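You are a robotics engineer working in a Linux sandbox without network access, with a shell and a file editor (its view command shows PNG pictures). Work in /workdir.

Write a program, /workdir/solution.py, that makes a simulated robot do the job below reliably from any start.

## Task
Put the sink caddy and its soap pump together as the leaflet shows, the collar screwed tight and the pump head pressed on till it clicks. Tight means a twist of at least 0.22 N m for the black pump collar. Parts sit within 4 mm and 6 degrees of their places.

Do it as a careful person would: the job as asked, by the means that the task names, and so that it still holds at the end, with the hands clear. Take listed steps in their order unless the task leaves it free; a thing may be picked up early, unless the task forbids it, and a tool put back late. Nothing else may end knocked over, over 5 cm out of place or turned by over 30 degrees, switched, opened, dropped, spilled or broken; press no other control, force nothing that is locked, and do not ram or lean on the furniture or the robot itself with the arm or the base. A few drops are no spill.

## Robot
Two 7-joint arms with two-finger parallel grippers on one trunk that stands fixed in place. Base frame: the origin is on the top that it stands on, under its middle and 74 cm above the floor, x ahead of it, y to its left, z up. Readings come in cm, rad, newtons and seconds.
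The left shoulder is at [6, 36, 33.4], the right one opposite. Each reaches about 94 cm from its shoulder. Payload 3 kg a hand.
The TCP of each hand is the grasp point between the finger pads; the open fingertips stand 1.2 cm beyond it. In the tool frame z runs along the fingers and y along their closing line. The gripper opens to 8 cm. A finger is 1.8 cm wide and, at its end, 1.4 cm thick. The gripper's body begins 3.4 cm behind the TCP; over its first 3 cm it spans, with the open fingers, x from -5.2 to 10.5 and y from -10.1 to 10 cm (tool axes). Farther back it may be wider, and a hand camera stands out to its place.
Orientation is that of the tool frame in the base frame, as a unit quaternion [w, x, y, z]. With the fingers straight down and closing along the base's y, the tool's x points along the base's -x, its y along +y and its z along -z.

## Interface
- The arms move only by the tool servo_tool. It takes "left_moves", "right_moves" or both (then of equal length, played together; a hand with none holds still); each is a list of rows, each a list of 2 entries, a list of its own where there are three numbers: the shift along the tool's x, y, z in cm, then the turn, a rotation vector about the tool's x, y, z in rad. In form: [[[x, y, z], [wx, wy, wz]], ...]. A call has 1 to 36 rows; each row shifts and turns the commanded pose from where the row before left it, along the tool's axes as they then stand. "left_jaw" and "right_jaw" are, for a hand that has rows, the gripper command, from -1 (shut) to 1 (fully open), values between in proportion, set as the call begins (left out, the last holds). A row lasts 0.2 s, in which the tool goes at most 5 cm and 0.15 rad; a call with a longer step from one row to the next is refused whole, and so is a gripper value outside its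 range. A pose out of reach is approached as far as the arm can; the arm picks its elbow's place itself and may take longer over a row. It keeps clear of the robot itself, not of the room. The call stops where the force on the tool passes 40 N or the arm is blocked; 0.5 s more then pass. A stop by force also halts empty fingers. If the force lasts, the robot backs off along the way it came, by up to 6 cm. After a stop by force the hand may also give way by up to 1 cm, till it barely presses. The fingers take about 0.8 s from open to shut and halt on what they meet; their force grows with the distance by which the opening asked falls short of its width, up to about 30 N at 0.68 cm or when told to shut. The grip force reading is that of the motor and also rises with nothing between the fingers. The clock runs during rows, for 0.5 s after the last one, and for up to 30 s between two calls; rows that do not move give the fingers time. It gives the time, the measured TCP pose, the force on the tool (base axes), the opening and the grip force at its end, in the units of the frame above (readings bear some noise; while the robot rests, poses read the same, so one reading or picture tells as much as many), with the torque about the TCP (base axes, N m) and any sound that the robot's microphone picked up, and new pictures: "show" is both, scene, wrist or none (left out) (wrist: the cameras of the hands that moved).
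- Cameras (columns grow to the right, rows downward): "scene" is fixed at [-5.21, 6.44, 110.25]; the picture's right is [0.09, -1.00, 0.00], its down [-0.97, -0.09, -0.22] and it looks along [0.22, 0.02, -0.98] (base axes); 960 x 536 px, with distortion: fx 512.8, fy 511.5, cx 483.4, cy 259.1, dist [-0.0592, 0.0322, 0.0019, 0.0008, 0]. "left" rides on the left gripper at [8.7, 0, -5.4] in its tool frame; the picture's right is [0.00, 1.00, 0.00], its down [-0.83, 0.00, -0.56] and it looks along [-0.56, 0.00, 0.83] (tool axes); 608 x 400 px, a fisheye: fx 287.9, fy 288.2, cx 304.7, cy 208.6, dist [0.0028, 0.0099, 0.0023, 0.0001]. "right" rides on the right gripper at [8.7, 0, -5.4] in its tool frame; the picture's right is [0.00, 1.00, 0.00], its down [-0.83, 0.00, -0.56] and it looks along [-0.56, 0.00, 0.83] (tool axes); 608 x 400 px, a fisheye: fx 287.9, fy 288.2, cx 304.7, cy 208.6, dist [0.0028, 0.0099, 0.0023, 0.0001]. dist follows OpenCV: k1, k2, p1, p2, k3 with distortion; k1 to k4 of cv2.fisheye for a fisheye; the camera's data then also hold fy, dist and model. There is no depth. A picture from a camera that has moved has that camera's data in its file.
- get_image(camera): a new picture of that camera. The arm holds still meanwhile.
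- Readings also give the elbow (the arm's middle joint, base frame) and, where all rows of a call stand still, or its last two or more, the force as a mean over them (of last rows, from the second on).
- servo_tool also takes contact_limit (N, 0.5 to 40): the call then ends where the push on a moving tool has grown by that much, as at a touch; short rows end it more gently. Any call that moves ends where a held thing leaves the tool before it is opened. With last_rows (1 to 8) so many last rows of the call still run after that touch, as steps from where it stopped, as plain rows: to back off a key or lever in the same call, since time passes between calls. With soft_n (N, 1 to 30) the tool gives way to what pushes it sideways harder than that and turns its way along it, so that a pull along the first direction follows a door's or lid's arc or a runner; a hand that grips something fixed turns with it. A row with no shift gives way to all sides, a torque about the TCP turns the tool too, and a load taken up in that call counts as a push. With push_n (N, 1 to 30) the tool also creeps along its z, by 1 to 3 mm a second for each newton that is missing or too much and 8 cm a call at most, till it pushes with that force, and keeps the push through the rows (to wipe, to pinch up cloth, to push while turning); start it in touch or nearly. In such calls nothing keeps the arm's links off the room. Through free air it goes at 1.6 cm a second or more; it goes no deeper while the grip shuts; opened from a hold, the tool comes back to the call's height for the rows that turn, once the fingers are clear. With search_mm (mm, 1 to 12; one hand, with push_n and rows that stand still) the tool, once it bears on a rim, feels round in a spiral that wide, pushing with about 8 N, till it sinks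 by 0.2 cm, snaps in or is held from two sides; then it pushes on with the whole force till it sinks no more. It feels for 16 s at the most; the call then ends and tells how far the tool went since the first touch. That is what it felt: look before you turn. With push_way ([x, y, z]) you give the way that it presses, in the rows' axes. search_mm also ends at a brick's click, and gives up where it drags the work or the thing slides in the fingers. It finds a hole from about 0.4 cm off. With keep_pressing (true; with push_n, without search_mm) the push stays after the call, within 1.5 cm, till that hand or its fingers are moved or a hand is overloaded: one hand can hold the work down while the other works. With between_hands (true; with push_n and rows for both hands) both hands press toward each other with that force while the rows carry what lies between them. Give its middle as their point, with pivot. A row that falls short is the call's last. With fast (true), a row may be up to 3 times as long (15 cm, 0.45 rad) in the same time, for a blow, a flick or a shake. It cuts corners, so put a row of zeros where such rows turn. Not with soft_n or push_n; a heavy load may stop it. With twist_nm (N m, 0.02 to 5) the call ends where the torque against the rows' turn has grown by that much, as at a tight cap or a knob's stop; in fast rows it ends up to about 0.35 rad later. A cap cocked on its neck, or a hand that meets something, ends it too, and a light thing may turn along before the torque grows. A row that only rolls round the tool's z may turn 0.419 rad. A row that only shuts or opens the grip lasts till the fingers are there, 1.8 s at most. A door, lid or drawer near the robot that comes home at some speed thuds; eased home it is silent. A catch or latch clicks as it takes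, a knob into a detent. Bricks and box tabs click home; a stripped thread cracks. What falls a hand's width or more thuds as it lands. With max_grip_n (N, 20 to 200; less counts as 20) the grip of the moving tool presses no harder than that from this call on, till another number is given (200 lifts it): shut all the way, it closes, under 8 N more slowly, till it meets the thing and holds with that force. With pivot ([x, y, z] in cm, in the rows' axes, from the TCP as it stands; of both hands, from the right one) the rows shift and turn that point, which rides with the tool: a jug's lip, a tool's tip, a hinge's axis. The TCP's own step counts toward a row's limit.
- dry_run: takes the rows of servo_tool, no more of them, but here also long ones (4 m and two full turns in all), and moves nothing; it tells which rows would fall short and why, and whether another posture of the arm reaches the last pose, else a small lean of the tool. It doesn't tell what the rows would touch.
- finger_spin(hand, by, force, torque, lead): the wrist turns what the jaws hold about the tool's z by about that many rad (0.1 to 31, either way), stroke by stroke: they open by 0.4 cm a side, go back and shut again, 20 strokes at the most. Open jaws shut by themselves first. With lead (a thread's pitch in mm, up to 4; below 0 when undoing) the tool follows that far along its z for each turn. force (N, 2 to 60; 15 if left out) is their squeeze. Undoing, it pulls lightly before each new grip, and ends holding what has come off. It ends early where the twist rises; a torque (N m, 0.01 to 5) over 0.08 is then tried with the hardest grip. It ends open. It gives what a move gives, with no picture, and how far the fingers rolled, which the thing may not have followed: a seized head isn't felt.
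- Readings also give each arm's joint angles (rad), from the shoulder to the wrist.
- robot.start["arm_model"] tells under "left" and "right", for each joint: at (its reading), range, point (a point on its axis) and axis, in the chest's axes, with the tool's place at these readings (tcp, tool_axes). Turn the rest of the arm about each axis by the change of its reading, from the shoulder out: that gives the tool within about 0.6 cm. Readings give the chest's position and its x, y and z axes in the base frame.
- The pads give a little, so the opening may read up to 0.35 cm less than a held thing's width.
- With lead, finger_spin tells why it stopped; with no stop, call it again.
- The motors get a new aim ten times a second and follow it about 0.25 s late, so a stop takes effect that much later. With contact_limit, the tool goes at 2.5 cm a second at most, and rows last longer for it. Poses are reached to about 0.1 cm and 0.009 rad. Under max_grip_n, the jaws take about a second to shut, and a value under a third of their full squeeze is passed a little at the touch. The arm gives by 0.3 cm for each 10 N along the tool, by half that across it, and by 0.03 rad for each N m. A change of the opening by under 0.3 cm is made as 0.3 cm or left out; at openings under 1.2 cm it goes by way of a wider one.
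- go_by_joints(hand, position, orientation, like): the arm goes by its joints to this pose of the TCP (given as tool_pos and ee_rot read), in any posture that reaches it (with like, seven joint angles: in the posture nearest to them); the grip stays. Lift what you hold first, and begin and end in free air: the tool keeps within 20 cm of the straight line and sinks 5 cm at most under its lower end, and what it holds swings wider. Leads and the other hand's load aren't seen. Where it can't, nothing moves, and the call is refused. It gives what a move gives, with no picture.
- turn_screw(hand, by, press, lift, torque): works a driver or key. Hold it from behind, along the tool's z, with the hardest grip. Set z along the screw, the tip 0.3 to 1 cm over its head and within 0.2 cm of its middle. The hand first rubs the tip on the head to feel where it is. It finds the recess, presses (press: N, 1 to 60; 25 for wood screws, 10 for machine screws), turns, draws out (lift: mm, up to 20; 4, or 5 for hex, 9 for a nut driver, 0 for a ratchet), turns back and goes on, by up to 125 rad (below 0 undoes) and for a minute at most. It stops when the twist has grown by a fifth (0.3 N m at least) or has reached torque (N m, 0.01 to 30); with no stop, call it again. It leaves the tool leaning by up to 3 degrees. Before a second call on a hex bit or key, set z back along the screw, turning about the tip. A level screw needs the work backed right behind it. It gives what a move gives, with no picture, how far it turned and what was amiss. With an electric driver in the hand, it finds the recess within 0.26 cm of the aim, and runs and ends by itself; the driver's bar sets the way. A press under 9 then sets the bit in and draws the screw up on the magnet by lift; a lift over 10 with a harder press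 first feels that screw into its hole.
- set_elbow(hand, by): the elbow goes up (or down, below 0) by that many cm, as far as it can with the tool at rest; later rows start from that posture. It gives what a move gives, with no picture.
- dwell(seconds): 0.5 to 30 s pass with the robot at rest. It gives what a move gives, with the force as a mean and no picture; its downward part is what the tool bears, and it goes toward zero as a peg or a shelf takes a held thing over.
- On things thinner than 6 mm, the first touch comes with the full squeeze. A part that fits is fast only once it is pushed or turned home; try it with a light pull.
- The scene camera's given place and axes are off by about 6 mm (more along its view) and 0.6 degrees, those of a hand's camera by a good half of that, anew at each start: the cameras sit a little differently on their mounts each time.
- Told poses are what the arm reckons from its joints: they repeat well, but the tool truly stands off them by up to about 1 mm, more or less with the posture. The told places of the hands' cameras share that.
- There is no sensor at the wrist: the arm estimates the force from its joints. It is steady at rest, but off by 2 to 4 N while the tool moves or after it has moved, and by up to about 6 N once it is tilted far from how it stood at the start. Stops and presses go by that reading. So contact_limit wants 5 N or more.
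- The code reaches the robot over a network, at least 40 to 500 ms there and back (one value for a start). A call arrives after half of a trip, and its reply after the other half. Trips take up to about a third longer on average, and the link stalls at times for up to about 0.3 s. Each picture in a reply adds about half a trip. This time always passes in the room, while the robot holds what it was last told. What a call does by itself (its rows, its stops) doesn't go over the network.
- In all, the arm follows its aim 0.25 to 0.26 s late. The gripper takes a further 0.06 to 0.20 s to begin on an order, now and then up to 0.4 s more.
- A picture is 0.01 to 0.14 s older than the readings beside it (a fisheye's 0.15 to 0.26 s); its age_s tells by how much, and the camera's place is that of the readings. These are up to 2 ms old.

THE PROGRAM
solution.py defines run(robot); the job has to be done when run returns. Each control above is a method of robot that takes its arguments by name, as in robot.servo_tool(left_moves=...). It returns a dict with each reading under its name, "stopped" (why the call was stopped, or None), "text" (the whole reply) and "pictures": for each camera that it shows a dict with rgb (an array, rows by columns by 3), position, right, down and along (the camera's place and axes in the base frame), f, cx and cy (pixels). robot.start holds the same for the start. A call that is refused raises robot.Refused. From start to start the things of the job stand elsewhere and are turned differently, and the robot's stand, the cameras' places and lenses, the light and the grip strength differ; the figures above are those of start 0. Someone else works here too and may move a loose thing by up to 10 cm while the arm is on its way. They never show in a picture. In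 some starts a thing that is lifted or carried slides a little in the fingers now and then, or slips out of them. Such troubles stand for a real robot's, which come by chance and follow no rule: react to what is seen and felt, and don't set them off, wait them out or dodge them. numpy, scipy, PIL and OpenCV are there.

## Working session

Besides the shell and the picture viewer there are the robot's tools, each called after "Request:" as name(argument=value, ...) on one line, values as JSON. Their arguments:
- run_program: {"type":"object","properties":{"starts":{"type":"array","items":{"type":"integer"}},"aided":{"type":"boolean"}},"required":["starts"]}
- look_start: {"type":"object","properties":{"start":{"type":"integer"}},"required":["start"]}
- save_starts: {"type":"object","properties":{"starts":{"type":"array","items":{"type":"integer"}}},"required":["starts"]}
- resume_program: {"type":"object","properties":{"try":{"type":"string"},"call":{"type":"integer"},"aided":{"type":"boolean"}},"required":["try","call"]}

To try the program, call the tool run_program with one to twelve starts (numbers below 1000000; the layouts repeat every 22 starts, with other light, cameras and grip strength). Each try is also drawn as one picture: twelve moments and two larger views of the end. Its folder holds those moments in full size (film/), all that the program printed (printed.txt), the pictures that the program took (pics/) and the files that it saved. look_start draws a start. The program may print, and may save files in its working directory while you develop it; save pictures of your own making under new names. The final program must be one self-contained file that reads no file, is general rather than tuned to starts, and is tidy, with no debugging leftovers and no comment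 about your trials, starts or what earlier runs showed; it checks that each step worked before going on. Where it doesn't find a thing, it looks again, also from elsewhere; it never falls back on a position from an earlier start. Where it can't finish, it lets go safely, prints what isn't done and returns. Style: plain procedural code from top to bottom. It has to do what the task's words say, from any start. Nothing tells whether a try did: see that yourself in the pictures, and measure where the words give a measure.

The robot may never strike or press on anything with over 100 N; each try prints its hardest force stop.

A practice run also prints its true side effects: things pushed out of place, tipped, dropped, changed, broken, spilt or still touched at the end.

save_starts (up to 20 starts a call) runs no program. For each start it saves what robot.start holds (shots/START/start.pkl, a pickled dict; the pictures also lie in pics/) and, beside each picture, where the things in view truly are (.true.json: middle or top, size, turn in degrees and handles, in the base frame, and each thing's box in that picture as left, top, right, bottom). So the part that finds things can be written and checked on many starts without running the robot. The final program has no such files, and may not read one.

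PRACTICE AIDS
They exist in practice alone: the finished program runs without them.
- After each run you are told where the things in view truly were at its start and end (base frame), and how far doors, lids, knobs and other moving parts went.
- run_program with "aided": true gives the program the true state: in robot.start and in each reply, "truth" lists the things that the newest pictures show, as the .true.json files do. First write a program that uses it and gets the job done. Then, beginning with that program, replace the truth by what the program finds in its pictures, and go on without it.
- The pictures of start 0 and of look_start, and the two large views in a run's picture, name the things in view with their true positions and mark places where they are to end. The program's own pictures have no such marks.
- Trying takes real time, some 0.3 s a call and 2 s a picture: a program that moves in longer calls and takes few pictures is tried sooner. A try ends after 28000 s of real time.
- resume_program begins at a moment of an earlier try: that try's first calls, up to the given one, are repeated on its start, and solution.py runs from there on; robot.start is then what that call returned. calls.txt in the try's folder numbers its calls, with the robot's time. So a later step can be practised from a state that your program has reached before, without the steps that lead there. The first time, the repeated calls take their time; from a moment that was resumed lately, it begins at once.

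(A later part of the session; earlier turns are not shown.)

```bash
cd /workdir; cat src/70_plan.py src/80_handle.py
```

```text
# ---------------------------------------------------------------- choosing grips

# For each kind: the turns about its axis that look alike, and its grips, the better ones first (bearing, width between
# the pads, the point between them). With its spare grips a thing can only be moved to where it is easier to take.
HOLDS = {
    'bottle': (4, [(0, 5.6, Z * z) for z in (8.2, 6.5, 5.0)]),
    'barrel': (24, [(0, 2.18, Z * z) for z in (11.55, 11.9)]),
    'ball': (24, [(0, 1.4, Z * 0.85)]),
    'spring': (24, [(0, 1.45, Z * z) for z in (2.05, 1.75)]),
    'plunger': (24, [(0, 0.9, Z * z) for z in (3.7, 3.1)]),
    'collar': (24, [(0, 3.75, Z * z) for z in (2.05, 1.6)]),
    'head': (1, [(side + swing, 2.6, Z * 1.3) for swing in (0, 20, -20, 38, -38) for side in (0, 180)]),
    'post': (2, [(bearing, 1.4, Z * z) for z in (9.8, 11.2, 6.5) for bearing in (90, 0)]),
    'rail': (24, [(0, 1.75, Z * 19.45)]),
    'cup': (24, [(0, 5.6, Z * 3.4)]),
    'grid': (2, [(90, 5.6, (0, y, 1.2)) for y in (0, 1.8, -1.8, 3.2, -3.2)]),
    'brush': (24, [(0, 3.34, Z * 6.4)]),
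    'stone': (2, [(90, 3.8, (0, y, 1.6)) for y in (0, 1.6, -1.6)])}
SPARE_GRIPS = {
    'bottle': [(0, 5.6, Z * 2.5), (0, 2.95, Z * 11)],
    'barrel': [(0, 2.18, Z * 8.5), (0, 0.73, Z * 5)],
    'plunger': [(0, 1.44, Z * 0.5)],
    'head': [(side, 0.7, (x, 0, 1.72)) for x in (-2.7, -3.6) for side in (0, 180)],
    'post': [(bearing, 1.4, Z * 3) for bearing in (90, 0)],
    'rail': [(0, 0.98, Z * z) for z in (11, 7, 15)],
    'cup': [(0, 5.6, Z * 2)],
    'brush': [(0, 4.66, Z * 3.3)],
    'stone': [(0, 6.2, (x, 0, 1.6)) for x in (0, 0.9, -0.9)] + [(90, 3.8, (0, 0, 1.3))]}
BACK_OFF = 7.0


def alike(thing):
    """The turns after which the thing looks the same."""
    count, middle = HOLDS[thing.kind][0], thing.shape.middle
    turns = [turn(Z * 2 * np.pi * k / count) for k in range(count)]
    tips = {'ball': np.arange(-45, 46, 15) * DEG, 'spring': (0, np.pi), 'stone': (0, np.pi)}.get(thing.kind, (0,))
    return np.array([one @ turn_about(middle, Y * tip) for tip in tips for one in turns])


def grips(thing, tight, spare):
    """Ways to hold the thing: the tool's pose in its axes, the width between the pads and a cost.

    For tight places the fingers open less, and the angles are drawn afresh from between the usual ones."""
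    count, usual = HOLDS[thing.kind]
    found = []
    for rank, (bearing, width, point) in enumerate(usual + SPARE_GRIPS.get(thing.kind, []) * spare):
        free = count > 4 or (thing.kind == 'head' and width > 2)
        for pitch in (0, 0, 0)[:1 + 2 * tight] if thing.kind == 'ball' else range(-105, 106, 15):
            for across, deep in ((0, 0.5), (0, 0.85), (0.55, 0.85), (-0.55, 0.85)):
                swing, tip = world.random.uniform(-7.5, 7.5, 2) * tight
                pose = shift(point) @ fingers_down((bearing + swing * free) * DEG, (pitch + tip) * DEG) @ shift(-across, 0, -deep)
                if box_room(moved(inverse(pose), thing.shape.cloud), width + 0.25) > 0:
                    found.append(Record(pose=pose, width=width, open=min(8, width + (0.8 if tight else 1.6)),
                                        cost=min(0.4, 1.6 / len(usual)) * rank + 1.2 * (deep - 0.5) + abs(across)))
    return found


def lean_cost(tools):
    """Upright hands are the easiest to place."""
    return 1.1 * angle_between(tools[..., :3, 2], -Z) ** 2


def best_chain(hand, chains, costs, tree):
    """Of these chains of tool poses, the one that costs least with its arm's posture: number, joints and cost."""
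    order = np.argsort(costs)[:np.isfinite(costs).sum()][:16]
    if len(order) == 0:
        return Record(cost=np.inf)
    routes, extra = postures(hand, chains[order], tree, world.arms[OTHER[hand]].rest)
    extra += costs[order] + shun(hand, chains[order, 0])
    return Record(number=order[extra.argmin()], joints=routes[extra.argmin()], cost=extra.min(), chain=chains[order[extra.argmin()]])


def shun(hand, tools):
    """A cost for poses like those at which this hand has met trouble."""
    cost = np.zeros(len(tools))
    for other, tool in world.troubles:
        apart = np.linalg.norm(tools[:, :3, 3] - tool[:3, 3], axis=1) / 8 + np.linalg.norm(turn_of(tools @ inverse(tool)), axis=1) / 0.6
        cost += 4 * np.exp(-apart ** 2) * (other == hand)
    return cost


def chain_costs(chains, gap, scene):
    """What it costs the hand to pass these chains of poses; the second of each is the tightest."""
    costs = lean_cost(chains[:, 1])
    for k in (1, 0, *range(2, chains.shape[1])):
        free = np.flatnonzero(np.isfinite(costs))
        if len(free):
            costs[free[hand_room(chains[free, k], gap, scene.all) < (0.07 if k == 1 else 0.3)]] = np.inf
    for k in np.flatnonzero(np.isfinite(costs)):
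        costs[k] += 2.5 * np.exp(-box_room(moved(inverse(chains[k, 1]), scene.others.data), gap) / 0.6)
    return costs


def make_scene(skip, close=()):
    return Record(all=obstacles(skip), others=obstacles([*skip, *close], BOARD_TOP + 0.1))


def pick_options(thing, grip, scene):
    tools = thing.pose @ alike(thing) @ grip.pose
    lift = shift(Z * (7.5 if thing.kind == 'barrel' else 5))
    chains = np.stack([tools @ shift(-Z * BACK_OFF), tools, lift @ tools, tools @ shift(-Z * 2.5)], axis=1)
    return chains, chain_costs(chains, grip.open, scene)


def place_options(thing, grip, seat, scene):
    """The chains of tool poses that set the thing into the seat; it is let go early where the fingers need it."""
    poses = seat.pose @ alike(thing)
    for early in np.arange(0, seat.early + 0.01, 0.2):
        tools = shift(-seat.way * early) @ poses @ grip.pose
        chains = np.stack([shift(-seat.way * (seat.depth + 3)) @ poses @ grip.pose, tools, tools @ shift(-Z * BACK_OFF), tools @ shift(-Z * 2.5)], axis=1)
        costs = chain_costs(chains, min(8, grip.width + 1.0), scene) + early + 1.2 * (tools[:, :3, 0] @ Y) ** 2
        if np.isfinite(costs).any():
            break
    return chains, costs


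def make_seat(pose, depth, on=(), way=-Z, early=0.0):
    """Where a thing is to go: it comes along way, and is depth cm from its pose when it enters the things it is set on."""
    return Record(pose=pose, depth=depth, on=on, way=np.asarray(way, float), early=early)


def plan_move(thing, seat, hands, tries=3, spare=False, tight=False):
    """The best hand and grip to take the thing to the seat (None: there is none); the first hand is preferred."""
    there, here = make_scene([thing.name], seat.on), make_scene([thing.name])
    turns, options = alike(thing), []
    for grip in grips(thing, tight, spare):
        least = lean_cost(thing.pose @ turns @ grip.pose).min() + lean_cost(seat.pose @ turns @ grip.pose).min()
        options.append((grip.cost + least, len(options), grip))
    best, patience = None, 8
    for least, _, grip in sorted(options):
        if best and (1.5 * least + 1.2 > best.cost or patience <= 0) or least > 8:
            break
        pick_chains, pick_costs = pick_options(thing, grip, here)
        if not np.isfinite(pick_costs.min()):
            continue
        place_chains, place_costs = place_options(thing, grip, seat, there)
        for rank, hand in enumerate(hands):
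            cost = grip.cost + 2.0 * rank
            if not cost + pick_costs.min() + place_costs.min() + 0.7 < (best.cost if best else np.inf):
                continue
            pick = best_chain(hand, pick_chains, pick_costs, here.all)
            place = best_chain(hand, place_chains, place_costs, there.all) if np.isfinite(pick.cost) else pick
            cost += pick.cost + place.cost
            patience -= bool(best)
            if cost < (best.cost if best else np.inf):
                best = Record(hand=hand, grip=grip, cost=cost, pick=pick, turn=turns[pick.number], place=place)
    return best if best or tries == 1 else plan_move(thing, seat, hands, tries - 1, spare, True)
# ---------------------------------------------------------------- picking up and setting in

def grip_of(thing):
    """How the thing is held now."""
    return Record(pose=inverse(thing.pose), width=thing.width)


def matched(thing, pose):
    """Of the poses in which the thing looks as it does in this one, the one that is turned least from how it is now."""
    now, count = pose_of(thing), HOLDS[thing.kind][0]
    if thing.kind == 'ball':
        return shift(moved(pose, thing.shape.middle) - middle_of(thing)) @ now
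    if count <= 4:
        return min(pose @ alike(thing), key=lambda other: np.linalg.norm(turn_of(other @ inverse(now))))
    pose = min(pose @ alike(thing)[::count], key=lambda other: angle_between(other[:3, 2], now[:3, 2]))
    now = turn(turn_between(now[:3, 2], pose[:3, 2])) @ now
    return shift((pose - now)[:3, 3]) @ now


def farthest(thing, one, other):
    """How far the thing's points are apart, at most, in two poses."""
    points = thing.shape.middle[None] if thing.kind == 'ball' else thing.rough.cloud
    return np.linalg.norm(moved(one, points) - moved(other, points), axis=1).max()


def onto(thing, pose):
    """The tool's pose that puts the held thing there."""
    return matched(thing, pose) @ inverse(thing.pose)


def confirm(thing, views):
    """Fit the thing in these views of it; it has to be about where it was thought to be."""
    prepare(thing, views)
    before, lean = thing.pose, 0.02
    spread = [0.4, 0.4, 0.06, lean, lean, 0.001 if HOLDS[thing.kind][0] > 4 and abs(thing.pose[2, 2]) > 0.7 else 0.1]
    adjust([thing], views, [loosen_thing(thing, spread)] + nudges(views, STEADY), (8, 5, 3, 2, 1.5))
    if thing.kind == 'post':
        find_hole(thing, views, 25)
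    seen = belief(thing, views)
    dev_fit('confirm', [thing], views, None, seen, thing.belief)  # DEV
    if seen < (0.12 if thing.kind == 'ball' else np.clip(0.55 * thing.belief, 0.2, 0.38)):
        thing.pose, thing.belief = before, 0.0
        raise Trouble(f'the {thing.name} is not where it was')
    if farthest(thing, thing.pose, before) > 1:
        raise Trouble(f'the {thing.name} lies differently')


def pick(thing, plan):
    """Take the thing as planned and lift it."""
    hand, grip, views = plan.hand, plan.grip, []
    thing.pose = thing.pose @ plan.turn
    make_way(hand, plan.pick.joints)
    set_jaws(hand, max(grip.open, gap_now(hand)))
    travel(hand, plan.pick.chain[0], plan.pick.joints[0])
    set_jaws(hand, grip.open)
    for back in (2.5, 0):
        views.append(take_view(hand))
        confirm(thing, views[-2:])
        glide(hand, [thing.pose @ grip.pose @ shift(-Z * back)], 0.8 if back else 0.4, contact_limit=9)
    set_jaws(hand, 0)
    note('gripped', thing.name, gap_now(hand), grip.width, force_now(hand))  # DEV
    if abs(gap_now(hand) - grip.width + 0.12) > 0.35:
        set_jaws(hand, grip.open)
        world.troubles.append((hand, world.aims[hand]))
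        thing.belief = 0.0
        raise Trouble(f'the {thing.name} was not gripped')
    off = inverse(tool_now(hand)) @ thing.pose @ grip.pose
    thing.pose = shift(off[:3, 3] * [1, 0, 1]) @ turn(turn_of(off) * Y) @ inverse(grip.pose)
    thing.hand, thing.width, thing.taken, thing.awkward = hand, gap_now(hand) + 0.12, thing.pose, False
    lift = plan.pick.chain[2] @ inverse(plan.pick.chain[1])
    glide(hand, [shift(Z * 1.0) @ world.aims[hand], lift @ world.aims[hand]])
    check_held(thing)


def check_held(thing):
    if gap_now(thing.hand) < thing.width - 0.6:
        raise Trouble(f'the {thing.name} slipped out')


def in_hand_spread(thing):
    return [0.1, 0.04, 0.1, 0.015, 0.06, 0.06 if thing.kind == 'head' else 0.015]


def possible_slides(thing):
    """Shifts after which the thing is still between the pads, but for those that the hand's camera could hardly see."""
    slides = square(1.8, 0.15)[:, [0, 2, 1]]
    points = moved(thing.taken, thing.shape.cloud)
    touching = points[np.abs(points[:, 1]) > thing.width / 2 - 0.15][:, ::2]
    ray = unit(world.lenses[thing.hand][:3, 3])
    possible = np.abs(slides @ ray) < 1.6 * np.abs(slides @ np.cross(ray, Y)) + 0.05
    if len(touching):
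        possible &= cdist(-slides[:, ::2], touching - [0, 0.2], 'chebyshev').min(axis=1) < 0.8
    return np.vstack([np.zeros(3), slides[possible]])


def fit_in_hand(thing, views, angles):
    """Fit the held thing from the likeliest of its slides and of these turns between the pads."""
    tool, free, slides, tries = tool_now(thing.hand), variant(thing, hand=None), possible_slides(thing), []
    prepare(free, views)
    for angle in angles:
        free.pose = tool @ turn(Y * angle) @ thing.taken
        scores = stroke_share(free, views, slides @ tool[:3, :3].T, with_neighbours([free]))
        scores *= (1 - 0.05 * np.linalg.norm(slides, axis=1) - 0.2 * abs(angle))
        tries.append((scores.max(), shift(slides[scores.argmax()]) @ turn(Y * angle) @ thing.taken))
    fits, starts = [], [thing.taken]
    for pose in [thing.pose] + [pose for _, pose in sorted(tries, key=lambda entry: -entry[0])[:2]]:
        if all(farthest(thing, pose, other) > 0.3 for other in starts):
            starts.append(pose)
    for thing.pose in starts:
        adjust([thing], views, [loosen_thing(thing, in_hand_spread(thing))], (5, 3, 2))
        fits.append((np.mean([edge_support(thing, [view])[0] for view in views]) - 0.08 * bool(fits), thing.pose))
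    thing.pose = max(fits, key=lambda entry: entry[0])[1]
    note('in hand', thing.name, edge_support(thing, views)[0], *[(round(s, 2), moved(p, thing.shape.middle) - moved(thing.taken, thing.shape.middle), round(turn_of(p @ inverse(thing.taken))[1] / DEG)) for s, p in fits])  # DEV
    return edge_support(thing, views)[0]


def find_in_hand(thing, views):
    """Find how the thing sits between the fingers, where it may have slid or turned since it was taken."""
    check_held(thing)
    step = min(0.14, 0.7 / thing.shape.radius)
    support = fit_in_hand(thing, views, [0] if thing.kind == 'ball' else np.arange(-4, 5) * step)
    if support < 0.3 and thing.kind != 'ball':
        support = fit_in_hand(thing, views, np.arange(-1.2, 1.2, step))
    if support < 0.24 and world.doubts.count(thing.name) < 2:
        world.doubts.append(thing.name)
        thing.belief = 0.0
        raise Trouble(f'it is not clear how the {thing.name} is held')


def bring(thing, seat_of):
    """Carry the held thing to just before its seat; the arm's postures for setting it in are returned."""
    hand = thing.hand
    for there in (False, True):
        view = take_view(hand)
        find_in_hand(thing, [view])
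        if there:
            follow_base([view])
        seat = seat_of(thing.name)
        chains, costs = place_options(thing, grip_of(thing), seat, make_scene([thing.name], seat.on))
        costs += 3 * there * np.linalg.norm(turn_of(chains[:, 0] @ inverse(tool_now(hand))), axis=1)
        place = best_chain(hand, chains, costs, around(hand))
        if not np.isfinite(place.cost):
            thing.awkward = True
            raise Trouble(f'the {thing.name} cannot be set in as it is held')
        make_way(hand, place.joints)
        if there and np.abs(place.joints[0] - joints_now(hand)).max() < 0.6 and np.abs(place.chain[0] - tool_now(hand)).max() < 2.5:
            glide(hand, [place.chain[0]], contact_limit=9)
        else:
            travel(hand, place.chain[0], place.joints[0])
    return place.joints


def measure(thing, targets, point, views):
    """Fit the held thing and, round the point, the things that it is to go into; these move as one."""
    find_in_hand(thing, views)
    lean = {'post': 0.015, 'base': 0.0005}.get(targets[0].kind, 0.002)
    loose = [loosen(targets, 'pose', point, [0.1, 0.1, 0.02, lean, lean, 0.003]),
             *nudges([view for view in views if view.hand != thing.hand], UNSURE)]
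    adjust(targets, views, loose, (10, 6), point)
    adjust([thing, *targets], views, loose + [loosen_thing(thing, in_hand_spread(thing))], (4, 3, 2, 1.5), point)
    dev_fit('both', [thing, *targets], views, point)  # DEV


def line_up(thing, seat_of, gate, postures):
    """Hold the thing just before the gate, in line with it as both hands' cameras see it."""
    hand, observer = thing.hand, OTHER[thing.hand]
    seat = seat_of(thing.name)
    glide(hand, [shift(-seat.way * (gate.depth + 1.1)) @ onto(thing, seat.pose)], 0.6, contact_limit=8)
    point = moved(seat.pose, Z * gate.height) - seat.way * gate.depth
    ray = point - (tool_now(hand) @ world.lenses[hand])[:3, 3]
    sides = [(from_front(70), 0.5), (from_front(15), 0.5)] if thing.kind == 'rail' else [(from_aside(ray), 1.8)]
    views = [view for cost_of, content in sides
             for view in glance(observer, point, cost_of, ignore=[thing.name, *seat.on], others=postures, content=content)]
    for again in range(4):
        measure(thing, [world.things[name] for name in gate.targets], point, [take_view(hand), *views])
        seat = seat_of(thing.name)
        goal = shift(-seat.way * (gate.depth + 0.5)) @ onto(thing, seat.pose)
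        miss = moved(goal @ thing.pose, Z * gate.height) - moved(pose_of(thing), Z * gate.height)
        note('miss', thing.name, miss)  # DEV
        glide(hand, [shift(miss) @ world.aims[hand] if again and thing.kind == 'rail' else goal], 0.3, contact_limit=8)
        if np.linalg.norm(np.cross(miss, seat.way)) < gate.slack:
            return
        views = views[:-1] + [take_view(observer)] if views else []


def slide(thing, seat, depth):
    """Move the held thing on till it is depth cm from its seat, feeling for the hole if it meets a rim; False if it sticks.

    A collar that is nearly down may have caught its thread, and would take the bottle along if it were drawn back."""
    hand = thing.hand
    ahead = (onto(thing, seat.pose) - world.aims[hand])[:3, 3] @ seat.way - depth
    tool = shift(seat.way * ahead) @ world.aims[hand]
    stop = servo(hand, [tool], 0.15 if ahead < 5 else 0.3, contact_limit=7)
    short = (tool - tool_now(hand))[:3, 3] @ seat.way
    note('slid', thing.name, stop, 'short', short, force_now(hand), (tool_now(hand) - tool)[:3, 3])  # DEV
    check_held(thing)
    if short > (0.45 if thing.kind == 'collar' else 0.3) and seat.way[2] < -0.9:
        servo(hand, [], still=2, push_n=10, search_mm=4, push_way=(seat.way @ tool_now(hand)[:3, :3]).tolist())
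        short = (tool - tool_now(hand))[:3, 3] @ seat.way
        note('searched', world.reply['stopped'], 'short', short, force_now(hand), (tool_now(hand) - tool)[:3, 3], dev_text())  # DEV
        check_held(thing)
    return short < (1.0 if thing.kind == 'collar' else 0.3)


def let_go(thing):
    hand = thing.hand
    thing.hand, thing.pose = None, pose_of(thing)
    set_jaws(hand, min(8, thing.width + 1.0))
    glide(hand, [world.aims[hand] @ shift(-Z * 2), world.aims[hand] @ shift(-Z * BACK_OFF)])


def recover():
    """After a trouble: note what has been lost, and draw empty hands back from things."""
    world.floor = world.lowest
    for hand in HANDS:
        servo(hand, [], still=1)
        for thing in held_by(hand):
            if gap_now(hand) < thing.width - 0.6:
                thing.hand, thing.pose, thing.belief = None, pose_of(thing), 0.0
                set_jaws(hand, min(8, thing.width + 1))
        ways = [world.aims[hand], world.aims[hand] @ shift(-Z * 5), shift(Z * 5) @ world.aims[hand]]
        room = hand_room(ways, gap_now(hand), around(hand), load_of(hand))
        if not held_by(hand) and room[0] < 2 and room[1:].max() > room[0]:
            servo(hand, [ways[1 if room[1] > room[2] - 1 else 2]], 1.0, contact_limit=12)
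```

```bash
cd /workdir; cat src/75_stock.py src/85_places.py
```

```text
# ---------------------------------------------------------------- keeping track of the things

PUMP = ('bottle', 'barrel', 'ball', 'spring', 'plunger', 'collar', 'head')
CADDY = ('post 1', 'post 2', 'rail', 'cup', 'grid', 'stone', 'brush')
CLEAREST_FIRST = ('barrel', 'post 1', 'post 2', 'rail', 'cup', 'grid', 'brush', 'stone', 'collar', 'spring', 'plunger', 'bottle', 'head', 'ball')
# What the left hand's camera looks at, from the base's middle (x, y, bearing, slope, distance); the right one mirrors it.
TOUR = ((-14, 31, 180, 78, 32), (-2, 38, 90, 55, 38), (10, 31, 0, 65, 34), (17, 18, -35, 55, 34),
        (-8, 16, -120, 65, 32), (0, 0, -90, 55, 28), (0, 0, 0, 75, 28), (0, 0, 70, 60, 28))
STEADY = [0.04] * 3 + [0.001] * 3
UNSURE = [0.12] * 3 + [0.002] * 3


def hands_for(spot):
    return HANDS if spot[1] > 0 else HANDS[::-1]


def nudges(views, spread):
    return [loosen([view], 'nudge', np.zeros(3), spread) for view in views]


def rise(height):
    """Keep the hands above this height from now on."""
    for hand in HANDS:
        lowest = moved(tool_now(hand), box_corners(*hand_boxes(gap_now(hand))))[:, 2].min()
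        way = [shift(Z * up) @ world.aims[hand] for up in np.linspace(0, height + 1 - lowest, 8)]
        if lowest < height and hand_room(way, gap_now(hand), around(hand))[1:].min() > 0.5:
            servo(hand, way[-1:], 2.0)
    world.floor = height


def survey():
    """Views of the whole table."""
    views = []
    for hand, side in zip(HANDS, (1, -1)):
        park(OTHER[hand])
        for x, y, bearing, slope, far in TOUR:
            views += glance(hand, world.origin + [x, side * y, 1], from_bearing(side * bearing, slope), distances=(far, far + 6), content=0)
    park(HANDS[1])
    return views


def look_round(name, spot, distances, count):
    """Views of the spot from different sides."""
    views = []
    for hand in hands_for(spot):
        if not views and not held_by(hand):
            if not held_by(OTHER[hand]):
                park(OTHER[hand])
            for _ in range(count):
                views += glance(hand, spot, from_afresh(views, spot), distances=distances, ignore=[name], content=0)
    return views


def look_closely(thing):
    """The thing as it is found in views from near."""
    world.things[thing.name], world.floor = thing, world.lowest
    views = look_round(thing.name, middle_of(thing), tuple(max(far, 4 * thing.shape.radius) for far in (17, 21, 26)), 2)
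    return search(thing.name, views, middle_of(thing), 1 + thing.shape.radius, thing.pose) if views else variant(thing, belief=0.0)


def find(name):
    """Look for a thing afresh, first round where it was and then all over the table; every find is looked at from near."""
    best = variant(world.things[name], belief=0.0)
    spot, world.decoys = middle_of(best) * [1, 1, 0], []
    for reach in (14, 60, 60):
        world.things.pop(name, None)
        rise(max(world.lowest, min(14, 2 * best.shape.radius + 2)))
        views = survey() if reach > 20 else look_round(name, spot + Z * 2, (28, 34), 3)
        for _ in range(3 if views else 0):
            thing = search(name, views, world.origin if reach > 20 else spot, reach)
            if thing.belief < 0.15:
                break
            world.decoys.append((name, middle_of(thing)))
            decoys, world.decoys = world.decoys, []
            best = max(best, look_closely(thing), key=lambda find: find.belief)
            world.decoys = decoys
            if best.belief > (0.42 if reach < 20 else 0.32):
                world.things[name], world.decoys = best, []
                return best
    world.things[name], world.floor, world.decoys = variant(best, belief=0.0), world.lowest, []
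    raise Trouble(f'the {name} is not to be found')


def find_base():
    """A first idea of where the base is: from the fixed camera or, failing that, from the hands'."""
    ahead = np.array([32.0, 0, 0])
    views = [take_view('scene')]
    for hand in (*HANDS, None):
        base = search('base', views, ahead, 30)
        if base.belief > 0.3:
            return base
        if hand:
            views = [view for view in views if view.hand] + glance(hand, ahead, from_bearing(0, 75), distances=(42, 48))
            park(hand)
    raise Trouble('the base is not to be found')


def find_plates(views):
    """Find the base and the boards, and learn from them how the hands' cameras sit on their mounts."""
    things, support = world.things, {name: 0.0 for name in LEVELS}
    for _ in range(2):
        for name, side, reach in (('base', 0, 6), ('pump board', 30, 18), ('caddy board', -30, 18)):
            if support[name] < 0.55:
                things[name] = search(name, views, world.origin + Y * side, reach, things['base'].pose if name == 'base' else None)
        plates = [things[name] for name in LEVELS]
        loose = [loosen_thing(plate, [1, 1, 0.03, 0.001, 0.001, 0.03]) for plate in plates]
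        loose += [loosen([world.mounts], hand, world.lenses[hand][:3, 3], [0.3] * 3 + [0.006] * 3) for hand in HANDS]
        adjust(plates, views, loose + nudges(views, STEADY), (8, 5, 3, 2))
        support = {plate.name: edge_support(plate, views)[0] for plate in plates}
        note('plates', *[(t.name, middle_of(t), round(support[t.name], 2), tr(t.name)) for t in plates])  # DEV
        if min(support.values()) > 0.55:
            return
    if min(support.values()) < 0.25:
        raise Trouble('the base and the boards are not clear to see')


def take_stock():
    """Find everything."""
    things = world.things
    for hand in HANDS[::-1]:
        park(hand)
    things['base'] = find_base()
    world.origin, world.floor, world.lowest = things['base'].pose[:3, 3] * [1, 1, 0], 15.0, 15.0
    views = survey()
    find_plates(views)
    world.origin = things['base'].pose[:3, 3] * [1, 1, 0]
    leaflet, spot = make_thing('leaflet', np.eye(4)), world.origin + X * 30
    chosen = [view for side in (-15, 15) for view in best_views(views, spot + [-8, side, 3], 3)]
    prepare(leaflet, chosen)
    if match_at(leaflet, chosen, rest_poses(leaflet, spot), square(14, 0.5)) > 0.3:
        things['leaflet'] = leaflet
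    note('leaflet', 'leaflet' in things, middle_of(leaflet), edge_support(leaflet, chosen), tr('leaflet'))  # DEV
    for name in CLEAREST_FIRST:
        things[name] = search(name, views, things[BOARDS[name in CADDY]].pose[:3, 3], 32)
    del views, chosen
    for name in CLEAREST_FIRST:
        if things[name].belief < 0.3:
            find(name)
    world.floor = world.lowest = 0.0


def follow_base(views):
    """The base is loose: find where it has slid to, with all that is built on it."""
    base = world.things['base']
    before, was = base.pose, edge_support(base, views)
    adjust([base], views, [loosen_thing(base, [0.4, 0.4, 0.001, 0.0001, 0.0001, 0.02])] + nudges(views, STEADY), (10, 6, 4, 2.5, 1.5))
    support, length = edge_support(base, views)
    note('base', middle_of(base), turn_of(base.pose)[2] / DEG, was[0], support, length, tr('base'))  # DEV
    if support < 0.3 and length > 200:
        found = search('base', views, before[:3, 3], 12)
        world.things['base'], base.pose = base, found.pose if found.belief > 0.35 else before
    for name in world.built:
        world.things[name].pose = base.pose @ inverse(before) @ world.things[name].pose


# ---------------------------------------------------------------- where the leaflet wants the things

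# For each thing: what it rests on and where, in the base's axes; how far above that it is let go, how deep it has then
# gone in, and how much sooner it may be let go.
PLACES = {
    'bottle': ('base', (D['bx'], D['by'], 0.63), 0, 1.77, 0.4),
    'barrel': ('bottle', (0, 0, 1.0), 0, 10.6, 0.8),
    'ball': ('barrel', (0, 0, 7.0), 4.8, 0, 0.4),
    'spring': ('barrel', (0, 0, 8.4), 2.3, 1.1, 0.6),
    'plunger': ('barrel', (0, 0, 10.6), 0, 1.2, 0.6),
    'collar': ('barrel', (0, 0, 9.4), 0.9, 4.6, 0.2),
    'head': ('collar', (0, 0, 4.35), 0, 1.15, 0),
    'post 1': ('base', (D['sx'], D['sy1'], 0.4), 0, 2.0, 0.4),
    'post 2': ('base', (D['sx'], D['sy2'], 0.4), 0, 2.0, 0.4),
    'cup': ('base', (D['cx'], D['cy'], 1.1), 0, 1.3, 0.4),
    'grid': ('base', (D['gx'], D['gy'], 1.86), 0, 0.5, 0.2),
    'stone': ('base', (D['gx'], D['gy'], 3.2), 0, 0.5, 0.2),
    'brush': ('cup', (0, 0, 0.4), 0, 3.6, 0.6)}
RAIL_IN = 18.37
LAY_ROLL = 33 * DEG


def place_of(name):
    """The pose in which the thing is to end."""
    things = world.things
    if name == 'rail':
        far, near = (moved(things[post].pose, Z * D['oz']) for post in ('post 1', 'post 2'))
        return shift(near + unit(far - near) * (RAIL_IN - D['ow'])) @ turn(turn_between(Z, near - far))
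    parent, offset = PLACES[name][:2]
    pose = things['base'].pose.copy()
    pose[:3, 3] = things[parent].pose[:3, 3] + pose[:3, :3] @ offset
    return pose


def seat_of(name):
    """Where and how the thing is let go. The rail leaves no room for an upright hand, so grid and stone are laid in aslant."""
    place = place_of(name)
    if name == 'rail':
        return make_seat(place, RAIL_IN, ['post 1', 'post 2'], -place[:3, 2])
    parent, _, lift, depth, early = PLACES[name]
    if name in ('grid', 'stone'):
        half, back, up = (D['gw'], 0.65, 0.6) if name == 'grid' else (D['ew'], -0.65, -0.1)
        place = place @ shift(-half - back, 0, up) @ turn(-Y * LAY_ROLL) @ shift(half, 0, 0)
    return make_seat(shift(Z * lift) @ place, depth, [parent, 'grid'] if name in CADDY else [parent, *PUMP], early=early)


def setting_hands(name):
    """The hands that may set the thing in, the better one first; the rail's has to leave room for the other's camera."""
    return HANDS if name in PUMP else ('right',) if name == 'rail' else HANDS[::-1]


def gates_of(name):
    """The narrow places on the way in: how far from the seat, which height of the thing enters what, and the slack there."""
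    if name == 'rail':
        return [Record(depth=depth, height=0, targets=[post], slack=0.15)
                for depth, post in ((RAIL_IN, 'post 2'), (RAIL_IN - D['sy1'] + D['sy2'], 'post 1'))]
    parent, _, _, depth, _ = PLACES[name]
    height = D['tz'] if name == 'barrel' else 0
    targets = [other for other in world.built if other in PUMP and other not in ('ball', 'spring')] if name in PUMP[1:] else [parent]
    return [Record(depth=depth - height, height=height, targets=targets, slack=0.25 if name in ('grid', 'stone', 'brush') else 0.12)]


def misfit(thing):
    """How far the thing's middle is from its place, in the base's axes, and by what angle it is turned from it."""
    place = place_of(thing.name)
    offset = (middle_of(thing) - moved(place, thing.shape.middle)) @ world.things['base'].pose[:3, :3]
    return offset, np.linalg.norm(turn_of(matched(thing, place) @ inverse(pose_of(thing))))


def views_of(point, ignore):
    """A view of the point by each hand, from where it is if that will do."""
    views = []
    for hand in sorted(HANDS, key=lambda hand: np.linalg.norm(tool_now(hand)[:3, 3] - point)):
        views += glance(hand, point, from_afresh(views, point), ignore=ignore, content=6)
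    return views


def likely_poses(thing):
    """Where the thing may have come to rest after it was let go; first of all, at its place."""
    place, ahead = matched(thing, place_of(thing.name)), world.things['base'].pose[:3, 0]
    if thing.name == 'grid':
        return [place] + [settle(thing, shift(Z - ahead * back) @ place) for back in (0.4, 0.8, 1.2, 1.6)]
    shifts = {'collar': [Z * 0.45, Z * 0.9], 'head': [Z * 0.8], 'stone': [ahead * far for far in (-0.6, 0.6, -1.2, 1.2)]}
    return [place] + [shift(offset) @ place for offset in shifts.get(thing.name, [])]


def fit_at_place(thing):
    """Look at the thing with both hands' cameras and fit it at its place, or as it was let go; returns its misfit.

    Of the barrel only the top counts, as the rest of its outline is much like that of the bottle's neck."""
    name = thing.name
    top = moved(place_of(name), thing.shape.middle) + Z * thing.shape.middle[2] * 0.8 * (name != 'rail')
    views = views_of(top, [name, *seat_of(name).on])
    follow_base(views)
    prepare(thing, views)
    fits, lean = [], min(0.05, 0.15 / thing.shape.radius)
    for thing.pose in likely_poses(thing) + [thing.pose]:
        adjust([thing], views, [loosen_thing(thing, [0.2, 0.2, 0.2, lean, lean, 0.06])] + nudges(views, STEADY), (5, 3, 2, 1.5))
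        fits.append((belief(thing, views), thing.pose))
    thing.belief, thing.pose = fits[np.argmax([fit[0] * (0.9 if k else 1) for k, fit in enumerate(fits)])]
    if name == 'barrel':
        upper = thing.shape.edges[:, 0, 2] > D['fz1'] + 0.2
        shape = variant(thing.shape, edges=thing.shape.edges[upper], sharp=thing.shape.sharp[upper])
        thing.belief = min(thing.belief, edge_support(variant(thing, shape=shape), views)[0] - 0.08)
    dev_fit('after', [thing], views, top, thing.belief, np.array([fit[0] for fit in fits]), *misfit(thing))  # DEV
    return misfit(thing) if thing.belief > 0.25 else (np.full(3, np.inf), np.inf)


def shows_in_bore(view, name):
    """Seen from straight above, the ball lights up the barrel's dark floor, and the spring gilds its wall."""
    barrel = world.things['barrel']
    adjust([barrel], [view], nudges([view], UNSURE), (6, 4, 2), moved(barrel.pose, Z * D['yz']))
    circle = np.array([turn(Z * angle * DEG)[:3, 0] for angle in range(0, 360, 15)])
    image = colour_map(view, 'gold') if name == 'spring' else np.float32(view.image).mean(axis=2)
    middle, floor, wall, coil = (sample(image, project(view, moved(barrel.pose, circle * radius + Z * height)))
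                                 for radius, height in ((0.15, 7.7), (0.35, 7.7), (0.73, 10), (0.63, 10.4)))
    dev_fit('bore', [barrel], [view], moved(barrel.pose, Z * D['yz']), name, float(coil.mean()), float(np.percentile([middle, floor], 25) / (np.median(wall) + 1e-6)), world.heard, size=1.6)  # DEV
    return coil.mean() > 0.2 if name == 'spring' else np.percentile([middle, floor], 25) > 0.5 * np.median(wall)


def in_bore(thing):
    """Whether the ball or the spring is deep in the barrel; if no camera can look into it, no fall may have been heard."""
    mouth, looked = moved(world.things['barrel'].pose, Z * D['yz']), False
    thing.pose, thing.belief = place_of(thing.name), 0.0
    for hand in sorted(HANDS, key=lambda hand: np.linalg.norm(tool_now(hand)[:3, 3] - mouth)):
        for view in glance(hand, mouth, lambda rays: 300 * angle_between(rays, -Z) ** 2, distances=(13, 15), ignore=PUMP, content=0):
            if angle_between(mouth - camera_pose(view)[:3, 3], -Z) < 0.12:
                looked = True
                if shows_in_bore(view, thing.name):
                    return True
        park(hand)
    return not looked and 'thud' not in world.heard


def in_place(thing):
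    """Whether the thing is seen to sit in its place; the collar need not be screwed down yet, nor the head pressed on."""
    if thing.hand or np.linalg.norm(misfit(thing)[0][:2]) > 3:
        return False
    if thing.name in ('ball', 'spring'):
        return in_bore(thing)
    offset, angle = fit_at_place(thing)
    for again in range(3 if thing.name in ('grid', 'stone') else 0):
        unsure = offset[0] < -0.2 if thing.name == 'stone' else offset[0] < -0.2 or offset[2] > 0.2 or angle > 3 * DEG or not again
        if unsure and offset[0] > -2.5 and abs(offset[1]) < 0.6 and angle < 0.3:
            push_back(thing)
            offset, angle = fit_at_place(thing)
    if thing.name == 'collar':
        return np.linalg.norm(offset[:2]) < 0.4 and -0.3 < offset[2] < 1.9 and angle < 10 * DEG
    if thing.name == 'head':
        return np.linalg.norm(offset[:2]) < 0.45 and -0.4 < offset[2] < 1.1 and angle < 0.6
    return np.linalg.norm(offset[:2]) < (0.35 if thing.name == 'stone' else 0.45) and abs(offset[2]) < 0.35 and angle < 5.5 * DEG
```

```bash
cd /workdir; cat src/90_steps.py src/65_watch.py
```

```text
# ---------------------------------------------------------------- the steps

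def come_down(tools, gap, skip):
    """Bring a hand, open by gap, down to one of these poses; the hand is returned."""
    chains = np.stack([shift(Z * 6) @ tools, tools], axis=1)
    costs = np.where(hand_room(tools, gap, obstacles(skip)) > 0.1, 0.0, np.inf)
    ways = {hand: best_chain(hand, chains, costs, obstacles()) for hand in HANDS}
    hand = min(HANDS, key=lambda hand: ways[hand].cost + 0.05 * np.linalg.norm((tool_now(hand) - tools[0])[:3, 3]))
    if not np.isfinite(ways[hand].cost):
        raise Trouble(f'no hand gets at the {skip[0]}')
    make_way(hand, ways[hand].joints)
    travel(hand, ways[hand].chain[0], ways[hand].joints[0])
    set_jaws(hand, gap)
    glide(hand, [ways[hand].chain[1]], 0.6, contact_limit=9)
    return hand


def push_back(thing):
    """Push the grid or the stone toward the posts, up to its place, with the outside of an open finger."""
    base, place = world.things['base'].pose, place_of(thing.name)
    x, y, _ = moved(inverse(base) @ place, thing.shape.middle)
    face, tip = x - np.ptp(thing.shape.cloud[:, 0]) / 2, 2.7 if thing.kind == 'grid' else 3.9
    start = min(moved(inverse(base) @ thing.pose, thing.shape.cloud)[:, 0].min(), face - 1.5) - 0.5
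    hand = come_down(np.array([base @ shift(start - 5.34, y, tip + 1.2) @ fingers_down(yaw * DEG) for yaw in (90, 270)]), 8, [thing.name])
    before = world.aims[hand]
    stop = servo(hand, [shift(base[:3, 0] * (face - start)) @ before], 0.12, still=2, contact_limit=7)
    note('pushed', thing.name, stop, force_now(hand), (tool_now(hand) - before)[:3, 3], face - start)  # DEV
    thing.pose = matched(thing, place)
    servo(hand, [before], 0.5)
    glide(hand, [shift(Z * 6) @ before])


def tighten_collar(collar):
    """Screw the collar down till the twist rises; one that binds before it is down is undone a little first."""
    for attempt in range(4):
        place = place_of('collar')
        lowest = place[2, 3] + 2.65
        spot = [*collar.pose[:2, 3] * 0.5 + place[:2, 3] * 0.5, max(collar.pose[2, 3] + 2.3, lowest)]
        hand = come_down(np.array([shift(spot) @ fingers_down(yaw * DEG) for yaw in range(0, 360, 30)]), 5.5, ['collar'])
        park(OTHER[hand])
        tight = False
        for by in [-3.0] * (attempt > 0 and collar.pose[2, 3] > place[2, 3] + 0.35) + [6.3] * 6:
            take_in(world.robot.finger_spin(hand=hand, by=by, force=20, torque=0.3, lead=3.0 * np.sign(by)))
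            world.aims[hand] = tool_now(hand)
            note('spin', tool_now(hand)[:3, 3], gap_now(hand), dev_text())  # DEV
            tight = by > 0 and 'rose to the torque' in world.reply['text']
            if tight:
                break
            if tool_now(hand)[2, 3] < lowest:
                servo(hand, [shift(Z * (lowest - tool_now(hand)[2, 3])) @ tool_now(hand)])
        set_jaws(hand, 6)
        glide(hand, [shift(Z * BACK_OFF) @ tool_now(hand)])
        offset, angle = fit_at_place(collar)
        if tight and abs(offset[2]) < 0.3 and angle < 6 * DEG:
            return
        if np.linalg.norm(offset) > 2:
            break
    raise Trouble('the collar does not go tight')


def finish_head(head):
    """Press the head till it has clicked, and turn its spout to the front."""
    for _ in range(5):
        offset, _ = misfit(head)
        twist = turn_of(place_of('head') @ inverse(head.pose))[2]
        spot = moved(place_of('head'), Z * offset[2])
        if 'snap' not in world.heard and offset[2] > 0.15:
            hand = come_down(np.array([shift(spot + Z * 4.1) @ fingers_down(yaw * DEG) for yaw in range(0, 360, 45)]), 0, ['head'])
            servo(hand, [shift(-Z * 2.2) @ world.aims[hand]], 0.1, contact_limit=28)
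            note('pressed', world.reply['stopped'], force_now(hand), world.heard)  # DEV
        elif abs(twist) > 3.5 * DEG:
            yaw = turn_of(head.pose)[2]
            hand = come_down(np.array([shift(spot + Z * 1.8) @ fingers_down(yaw + side) for side in (0, np.pi)]), 4.2, ['head'])
            set_jaws(hand, 0)
            servo(hand, [turn_about(spot, Z * twist) @ world.aims[hand]], still=2)
            set_jaws(hand, 4.2)
        else:
            return
        glide(hand, [shift(Z * BACK_OFF) @ tool_now(hand)])
        if np.linalg.norm(fit_at_place(head)[0]) > 1.3:
            break
    raise Trouble('the head does not sit right')


def went_through(rail, gate):
    """Feed the rail's tip through a post's hole; if it pushes the post along instead, it is drawn back."""
    seat, post, observer = seat_of('rail'), world.things[gate.targets[0]], OTHER[rail.hand]
    before = world.aims[rail.hand]
    free = slide(rail, seat, gate.depth - 1.5)
    view, fits = take_view(observer), []
    for push in (0, 0.5, 1.0, 1.5):
        pushed = variant(post, pose=shift(seat.way * push) @ post.pose)
        hole = moved(pushed.pose, Z * D['oz'])
        adjust([pushed], [view], [loosen([pushed], 'pose', hole, [0.1, 0.15, 0.02, 0.02, 0.02, 0.002])], (3, 2, 1.5))
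        fits.append((edge_support(pushed, [view])[0], (moved(pushed.pose, Z * D['oz']) - moved(post.pose, Z * D['oz'])) @ seat.way))
    dev_fit('through', [post], [view], None, np.array(fits).ravel())  # DEV
    if free and max(fits)[1] < 0.8:
        return True
    servo(rail.hand, [shift(-seat.way * 0.6) @ before], 0.3)
    follow_base(glance(observer, middle_of(world.things['base']), from_bearing(0, 60), distances=(22, 28), ignore=['base']))
    return False


def set_in(thing):
    """Take the held thing to its seat and let it go there."""
    hand, name = thing.hand, thing.name
    postures = bring(thing, seat_of)
    for gate in gates_of(name):
        for attempt in range(3):
            line_up(thing, seat_of, gate, postures)
            seat = seat_of(name)
            earlies = np.arange(0, seat.early + 0.01, 0.1)
            tools = [shift(-seat.way * early) @ onto(thing, seat.pose) for early in earlies]
            early = earlies[np.argmax(np.minimum(hand_room(tools, min(8, thing.width + 1), around(hand)), 0.08))]
            world.heard = ''
            if went_through(thing, gate) if name == 'rail' else slide(thing, seat, 0.8 if name == 'head' else early):
                break
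        else:
            servo(hand, [shift(-seat.way * (seat.depth + 2)) @ onto(thing, seat.pose)], 0.5)
            thing.awkward = name in world.doubts
            world.doubts.append(name)
            raise Trouble(f'the {name} does not go in')
    if name == 'rail':
        slide(thing, seat, 0)
    if name == 'head':
        servo(hand, [shift(-Z * 0.55) @ onto(thing, seat.pose)], 0.08, contact_limit=22)
        note('pressed', world.reply['stopped'], force_now(hand), world.heard, pose_of(thing)[:3, 3] - seat.pose[:3, 3])  # DEV
        servo(hand, [onto(thing, seat.pose) if 'snap' in world.heard else tool_now(hand)], 0.2)
    let_go(thing)


def free_patches(thing):
    """Two places near the front of the base where the table has room for the thing."""
    spots = world.origin + square(36, 2)
    spots = spots[on_table(spots)]
    room = np.minimum(obstacles([thing.name]).query(spots + Z * 0.5)[0], np.hypot(spots[:, 0] + 1, spots[:, 1]) - 8)
    worth = np.minimum(room, thing.shape.radius + 7) - 0.15 * np.linalg.norm(spots - world.origin + X * 14, axis=1)
    first = spots[worth.argmax()]
    return first, spots[np.argmax(worth - 100 * (np.linalg.norm(spots - first, axis=1) < 12))]


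def spare_seats(thing):
    """Seats on the free table, for each way in which the thing can rest."""
    for spot in free_patches(thing):
        for lying, count in ways_to_rest(thing):
            for yaw in (0, 90, 45, 135, 180, 270)[:(1, 6, 4, 4, 1)[count]]:
                pose = shift(spot) @ turn(Z * yaw * DEG) @ lying @ shift(-thing.shape.weight)
                yield make_seat(shift(Z * 0.1) @ settle(thing, pose), 0, early=0.4)


def put_down(thing):
    """Lower the held thing onto the free table, however it sits in the fingers, and let it go."""
    hand = thing.hand
    tools = np.array([shift(spot + Z * 1.5) @ fingers_down(yaw * DEG) for spot in free_patches(thing) for yaw in range(0, 360, 45)])
    chains = np.stack([shift(Z * (2 * thing.shape.radius + 2)) @ tools, tools], axis=1)
    way = best_chain(hand, chains, np.where(hand_room(tools, 8, around(hand)) > 0.1, 0.0, np.inf), around(hand))
    if not np.isfinite(way.cost):
        raise Trouble(f'there is no room to put the {thing.name} down')
    make_way(hand, way.joints)
    travel(hand, way.chain[0], way.joints[0])
    servo(hand, [way.chain[1]], 0.3, contact_limit=7)
    thing.belief = 0.0
    let_go(thing)


def set_aside(thing):
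    """Set the thing down on the table, so that it can be taken from there to its seat."""
    for seat in spare_seats(thing):
        if not plan_move(variant(thing, hand=None, pose=seat.pose), seat_of(thing.name), setting_hands(thing.name), 1):
            continue
        if thing.hand:
            chains, costs = place_options(thing, grip_of(thing), seat, make_scene([thing.name]))
            plan = np.isfinite(best_chain(thing.hand, chains, costs, around(thing.hand)).cost)
        else:
            plan = plan_move(thing, seat, hands_for(middle_of(thing)), 2, spare=True)
        if plan:
            note('aside', thing.name, seat.pose[:3, 3], seat.pose[:3, 2])  # DEV
            if not thing.hand:
                pick(thing, plan)
            bring(thing, lambda _: seat)
            servo(thing.hand, [onto(thing, seat.pose)], 0.3, contact_limit=7)
            thing.belief = 0.0
            return let_go(thing)
    if not thing.hand:
        raise Trouble(f'there is no way to grip the {thing.name}')
    put_down(thing)


def advance(thing):
    """Take the thing to its seat or, if that can't be done in one go, to where it is easier to take."""
    if not thing.hand:
        thing = find(thing.name) if thing.belief < 0.25 else thing
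        plan = plan_move(thing, seat_of(thing.name), setting_hands(thing.name))
        note('plan', thing.name, plan and (plan.hand, round(plan.cost, 1), plan.grip.pose[:3, 3], plan.grip.pose[:3, 2], plan.pick.joints[0]))  # DEV
        if plan is None:
            return set_aside(thing)
        pick(thing, plan)
    if thing.belief == 0:
        put_down(thing)
    elif thing.awkward:
        set_aside(thing)
    else:
        set_in(thing)


def install(name):
    """Work on the thing till it is seen to be in its place, trying again after every trouble."""
    for _ in range(14):
        thing = world.things[name]
        try:
            if not in_place(thing):
                advance(thing)
                continue
            if name == 'collar':
                tighten_collar(thing)
            if name == 'head':
                finish_head(thing)
            return
        except Trouble as trouble:
            print(f'{name}: {trouble}'[:90])
            note('TROUBLE', name, trouble)  # DEV
            recover()
    raise Trouble(f'the {name} does not get into its place')


def build():
    for name in PUMP + CADDY:
        if name not in world.built:
            dev_mark(name)  # DEV
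            install(name)
            if name in PUMP[1:-1]:
                world.things[name].pose = matched(world.things[name], place_of(name))
            world.built.append(name)


def clear_hands():
    """Set down whatever is still held, and take both hands away from the work."""
    for hand in sorted(HANDS, key=lambda hand: (bool(held_by(hand)), tool_now(hand)[2, 3])):
        for _ in range(4):
            try:
                for thing in held_by(hand):
                    put_down(thing)
                park(hand)
            except Trouble:
                recover()


def run(robot):
    wake(robot)
    try:
        take_stock()
        build()
        print('The caddy and its pump are put together.')
    except Trouble as trouble:
        print(f"Giving up, as {trouble}. Not done: {', '.join(name for name in PUMP + CADDY if name not in world.built)}.")
    clear_hands()
# ---------------------------------------------------------------- choosing where to look from

def imagined_view(hand, tool, joints):
    other = OTHER[hand]
    return variant(world.samples[hand], tools={hand: tool, other: tool_now(other)},
                   balls={hand: ball_places(hand, joints)[0], other: ball_places(other, joints_now(other))[0]},
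                   boxes={hand: hand_boxes(8), other: hand_boxes(gap_now(other))})


def share_seen(view, point, things):
    """How much of a small cloud round the point these things and the robot leave in view."""
    toward = unit(camera_pose(view)[:3, 3] - point)
    return in_sight(point + toward * 1.5 + np.vstack([np.eye(3), -np.eye(3), [[0, 0, 0]]]) * 0.8, view, things).mean()


def watch(hand, point, cost_of, distances=(17, 21, 26, 32), ignore=(), others=None, content=1.8):
    """Bring the hand's camera to see the point; cost_of rates rays from the camera to the point."""
    lens = world.mounts[hand] @ world.lenses[hand]
    blockers = [t for t in world.things.values() if t.name not in ignore]
    tree = obstacles()
    rays = np.array([turn([-down * DEG, side * DEG, 0])[:3, 2] for side in (0, -30, 30) for down in (0, -18, 18)])
    spots = moved(lens, (rays[:, None] * np.array(distances)[:, None]).reshape(-1, 3))
    tools = [shift(point) @ fingers_down(yaw * DEG, pitch * DEG) @ shift(-spot)
             for yaw in range(0, 360, 15) for pitch in range(-45, 46, 15) for spot in spots]
    tools = np.array([tool_now(hand)] + tools)
    cameras = tools @ lens
    rays = point - cameras[:, :3, 3]
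    costs = (cost_of(unit(rays)) + np.linalg.norm(rays, axis=1) / 7 + 1.5 * angle_between(rays, cameras[:, :3, 2]) ** 2
             + 0.5 * lean_cost(tools) + 2 * ramp(tools[:, 2, 3], 12, 4) + shun(hand, tools))
    others = joints_now(OTHER[hand]) if others is None else others
    set_jaws(hand, 8)
    if costs[0] < costs.min() + content and share_seen(imagined_view(hand, tools[0], joints_now(hand)), point, blockers) > 0.8:
        if arms_apart(hand, ball_places(hand, joints_now(hand)), others)[0] > 0:
            return
    order = 1 + np.argsort(costs[1:] + world.random.random(len(costs) - 1) * 0.6)[:1500]
    theirs = ball_places(OTHER[hand], others).reshape(-1, 3)
    order = order[cdist(tools[order, :3, 3] - tools[order, :3, 2] * 7, theirs).min(axis=1) > 12]
    best = Record(cost=np.inf)
    for batch in np.array_split(order, max(1, len(order) // 60)):
        if len(batch) == 0 or costs[batch].min() + 1.0 > best.cost:
            break
        batch = batch[hand_room(tools[batch], 8, tree) > 2]
        if len(batch) == 0:
            continue
        routes, extra = postures(hand, tools[batch, None], tree, others)
        for k in np.argsort(extra + costs[batch]):
            cost = extra[k] + costs[batch[k]]
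            if cost < best.cost:
                cost += 8 * (1 - share_seen(imagined_view(hand, tools[batch[k]], routes[k, 0]), point, blockers))
            if cost < best.cost:
                best = Record(cost=cost, tool=tools[batch[k]], joints=routes[k, 0])
    if not np.isfinite(best.cost):
        raise Trouble(f'the {hand} camera finds no place to look from')
    note('watch', hand, best.cost, best.tool[:3, 3], best.joints)  # DEV
    travel(hand, best.tool, best.joints)


def glance(hand, point, cost_of, **options):
    """A list with the view of the point, or an empty one if the camera can't get there."""
    for _ in range(2):
        try:
            watch(hand, point, cost_of, **options)
            return [take_view(hand)]
        except Trouble as trouble:
            note('no glance:', trouble)  # DEV
            if 'stopped' in str(trouble):
                raise
    return []


def from_bearing(bearing, slope):
    """A cost for rays that do not run toward this bearing and downward by this slope."""
    wanted = moved(turn(Z * bearing * DEG) @ turn(Y * slope * DEG), X)
    return lambda rays: 10 * angle_between(rays, wanted) ** 2


def from_afresh(views, point):
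    """A cost for rays that run much like those of these views."""
    before = [point - camera_pose(view)[:3, 3] for view in views]
    return lambda rays: 6 * (np.arcsin(-rays[:, 2]) - 0.95) ** 2 + sum(6 * np.exp(-(angle_between(rays, ray) / 0.7) ** 2) for ray in before)


def from_aside(ray):
    """A cost for rays that tell little more than this one does of a level shift."""
    blind = unit(ray * [1, 1, 0])
    return lambda rays: 7 * (rays @ blind) ** 2 + 4 * (np.arcsin(-rays[:, 2]) - 0.5) ** 2


def from_front(slope):
    """A cost for rays that do not show a post from the front and a little from the right."""
    return lambda rays: from_bearing(15, slope)(rays) + 20 * np.maximum(0.1 - rays[:, 1], 0)
```

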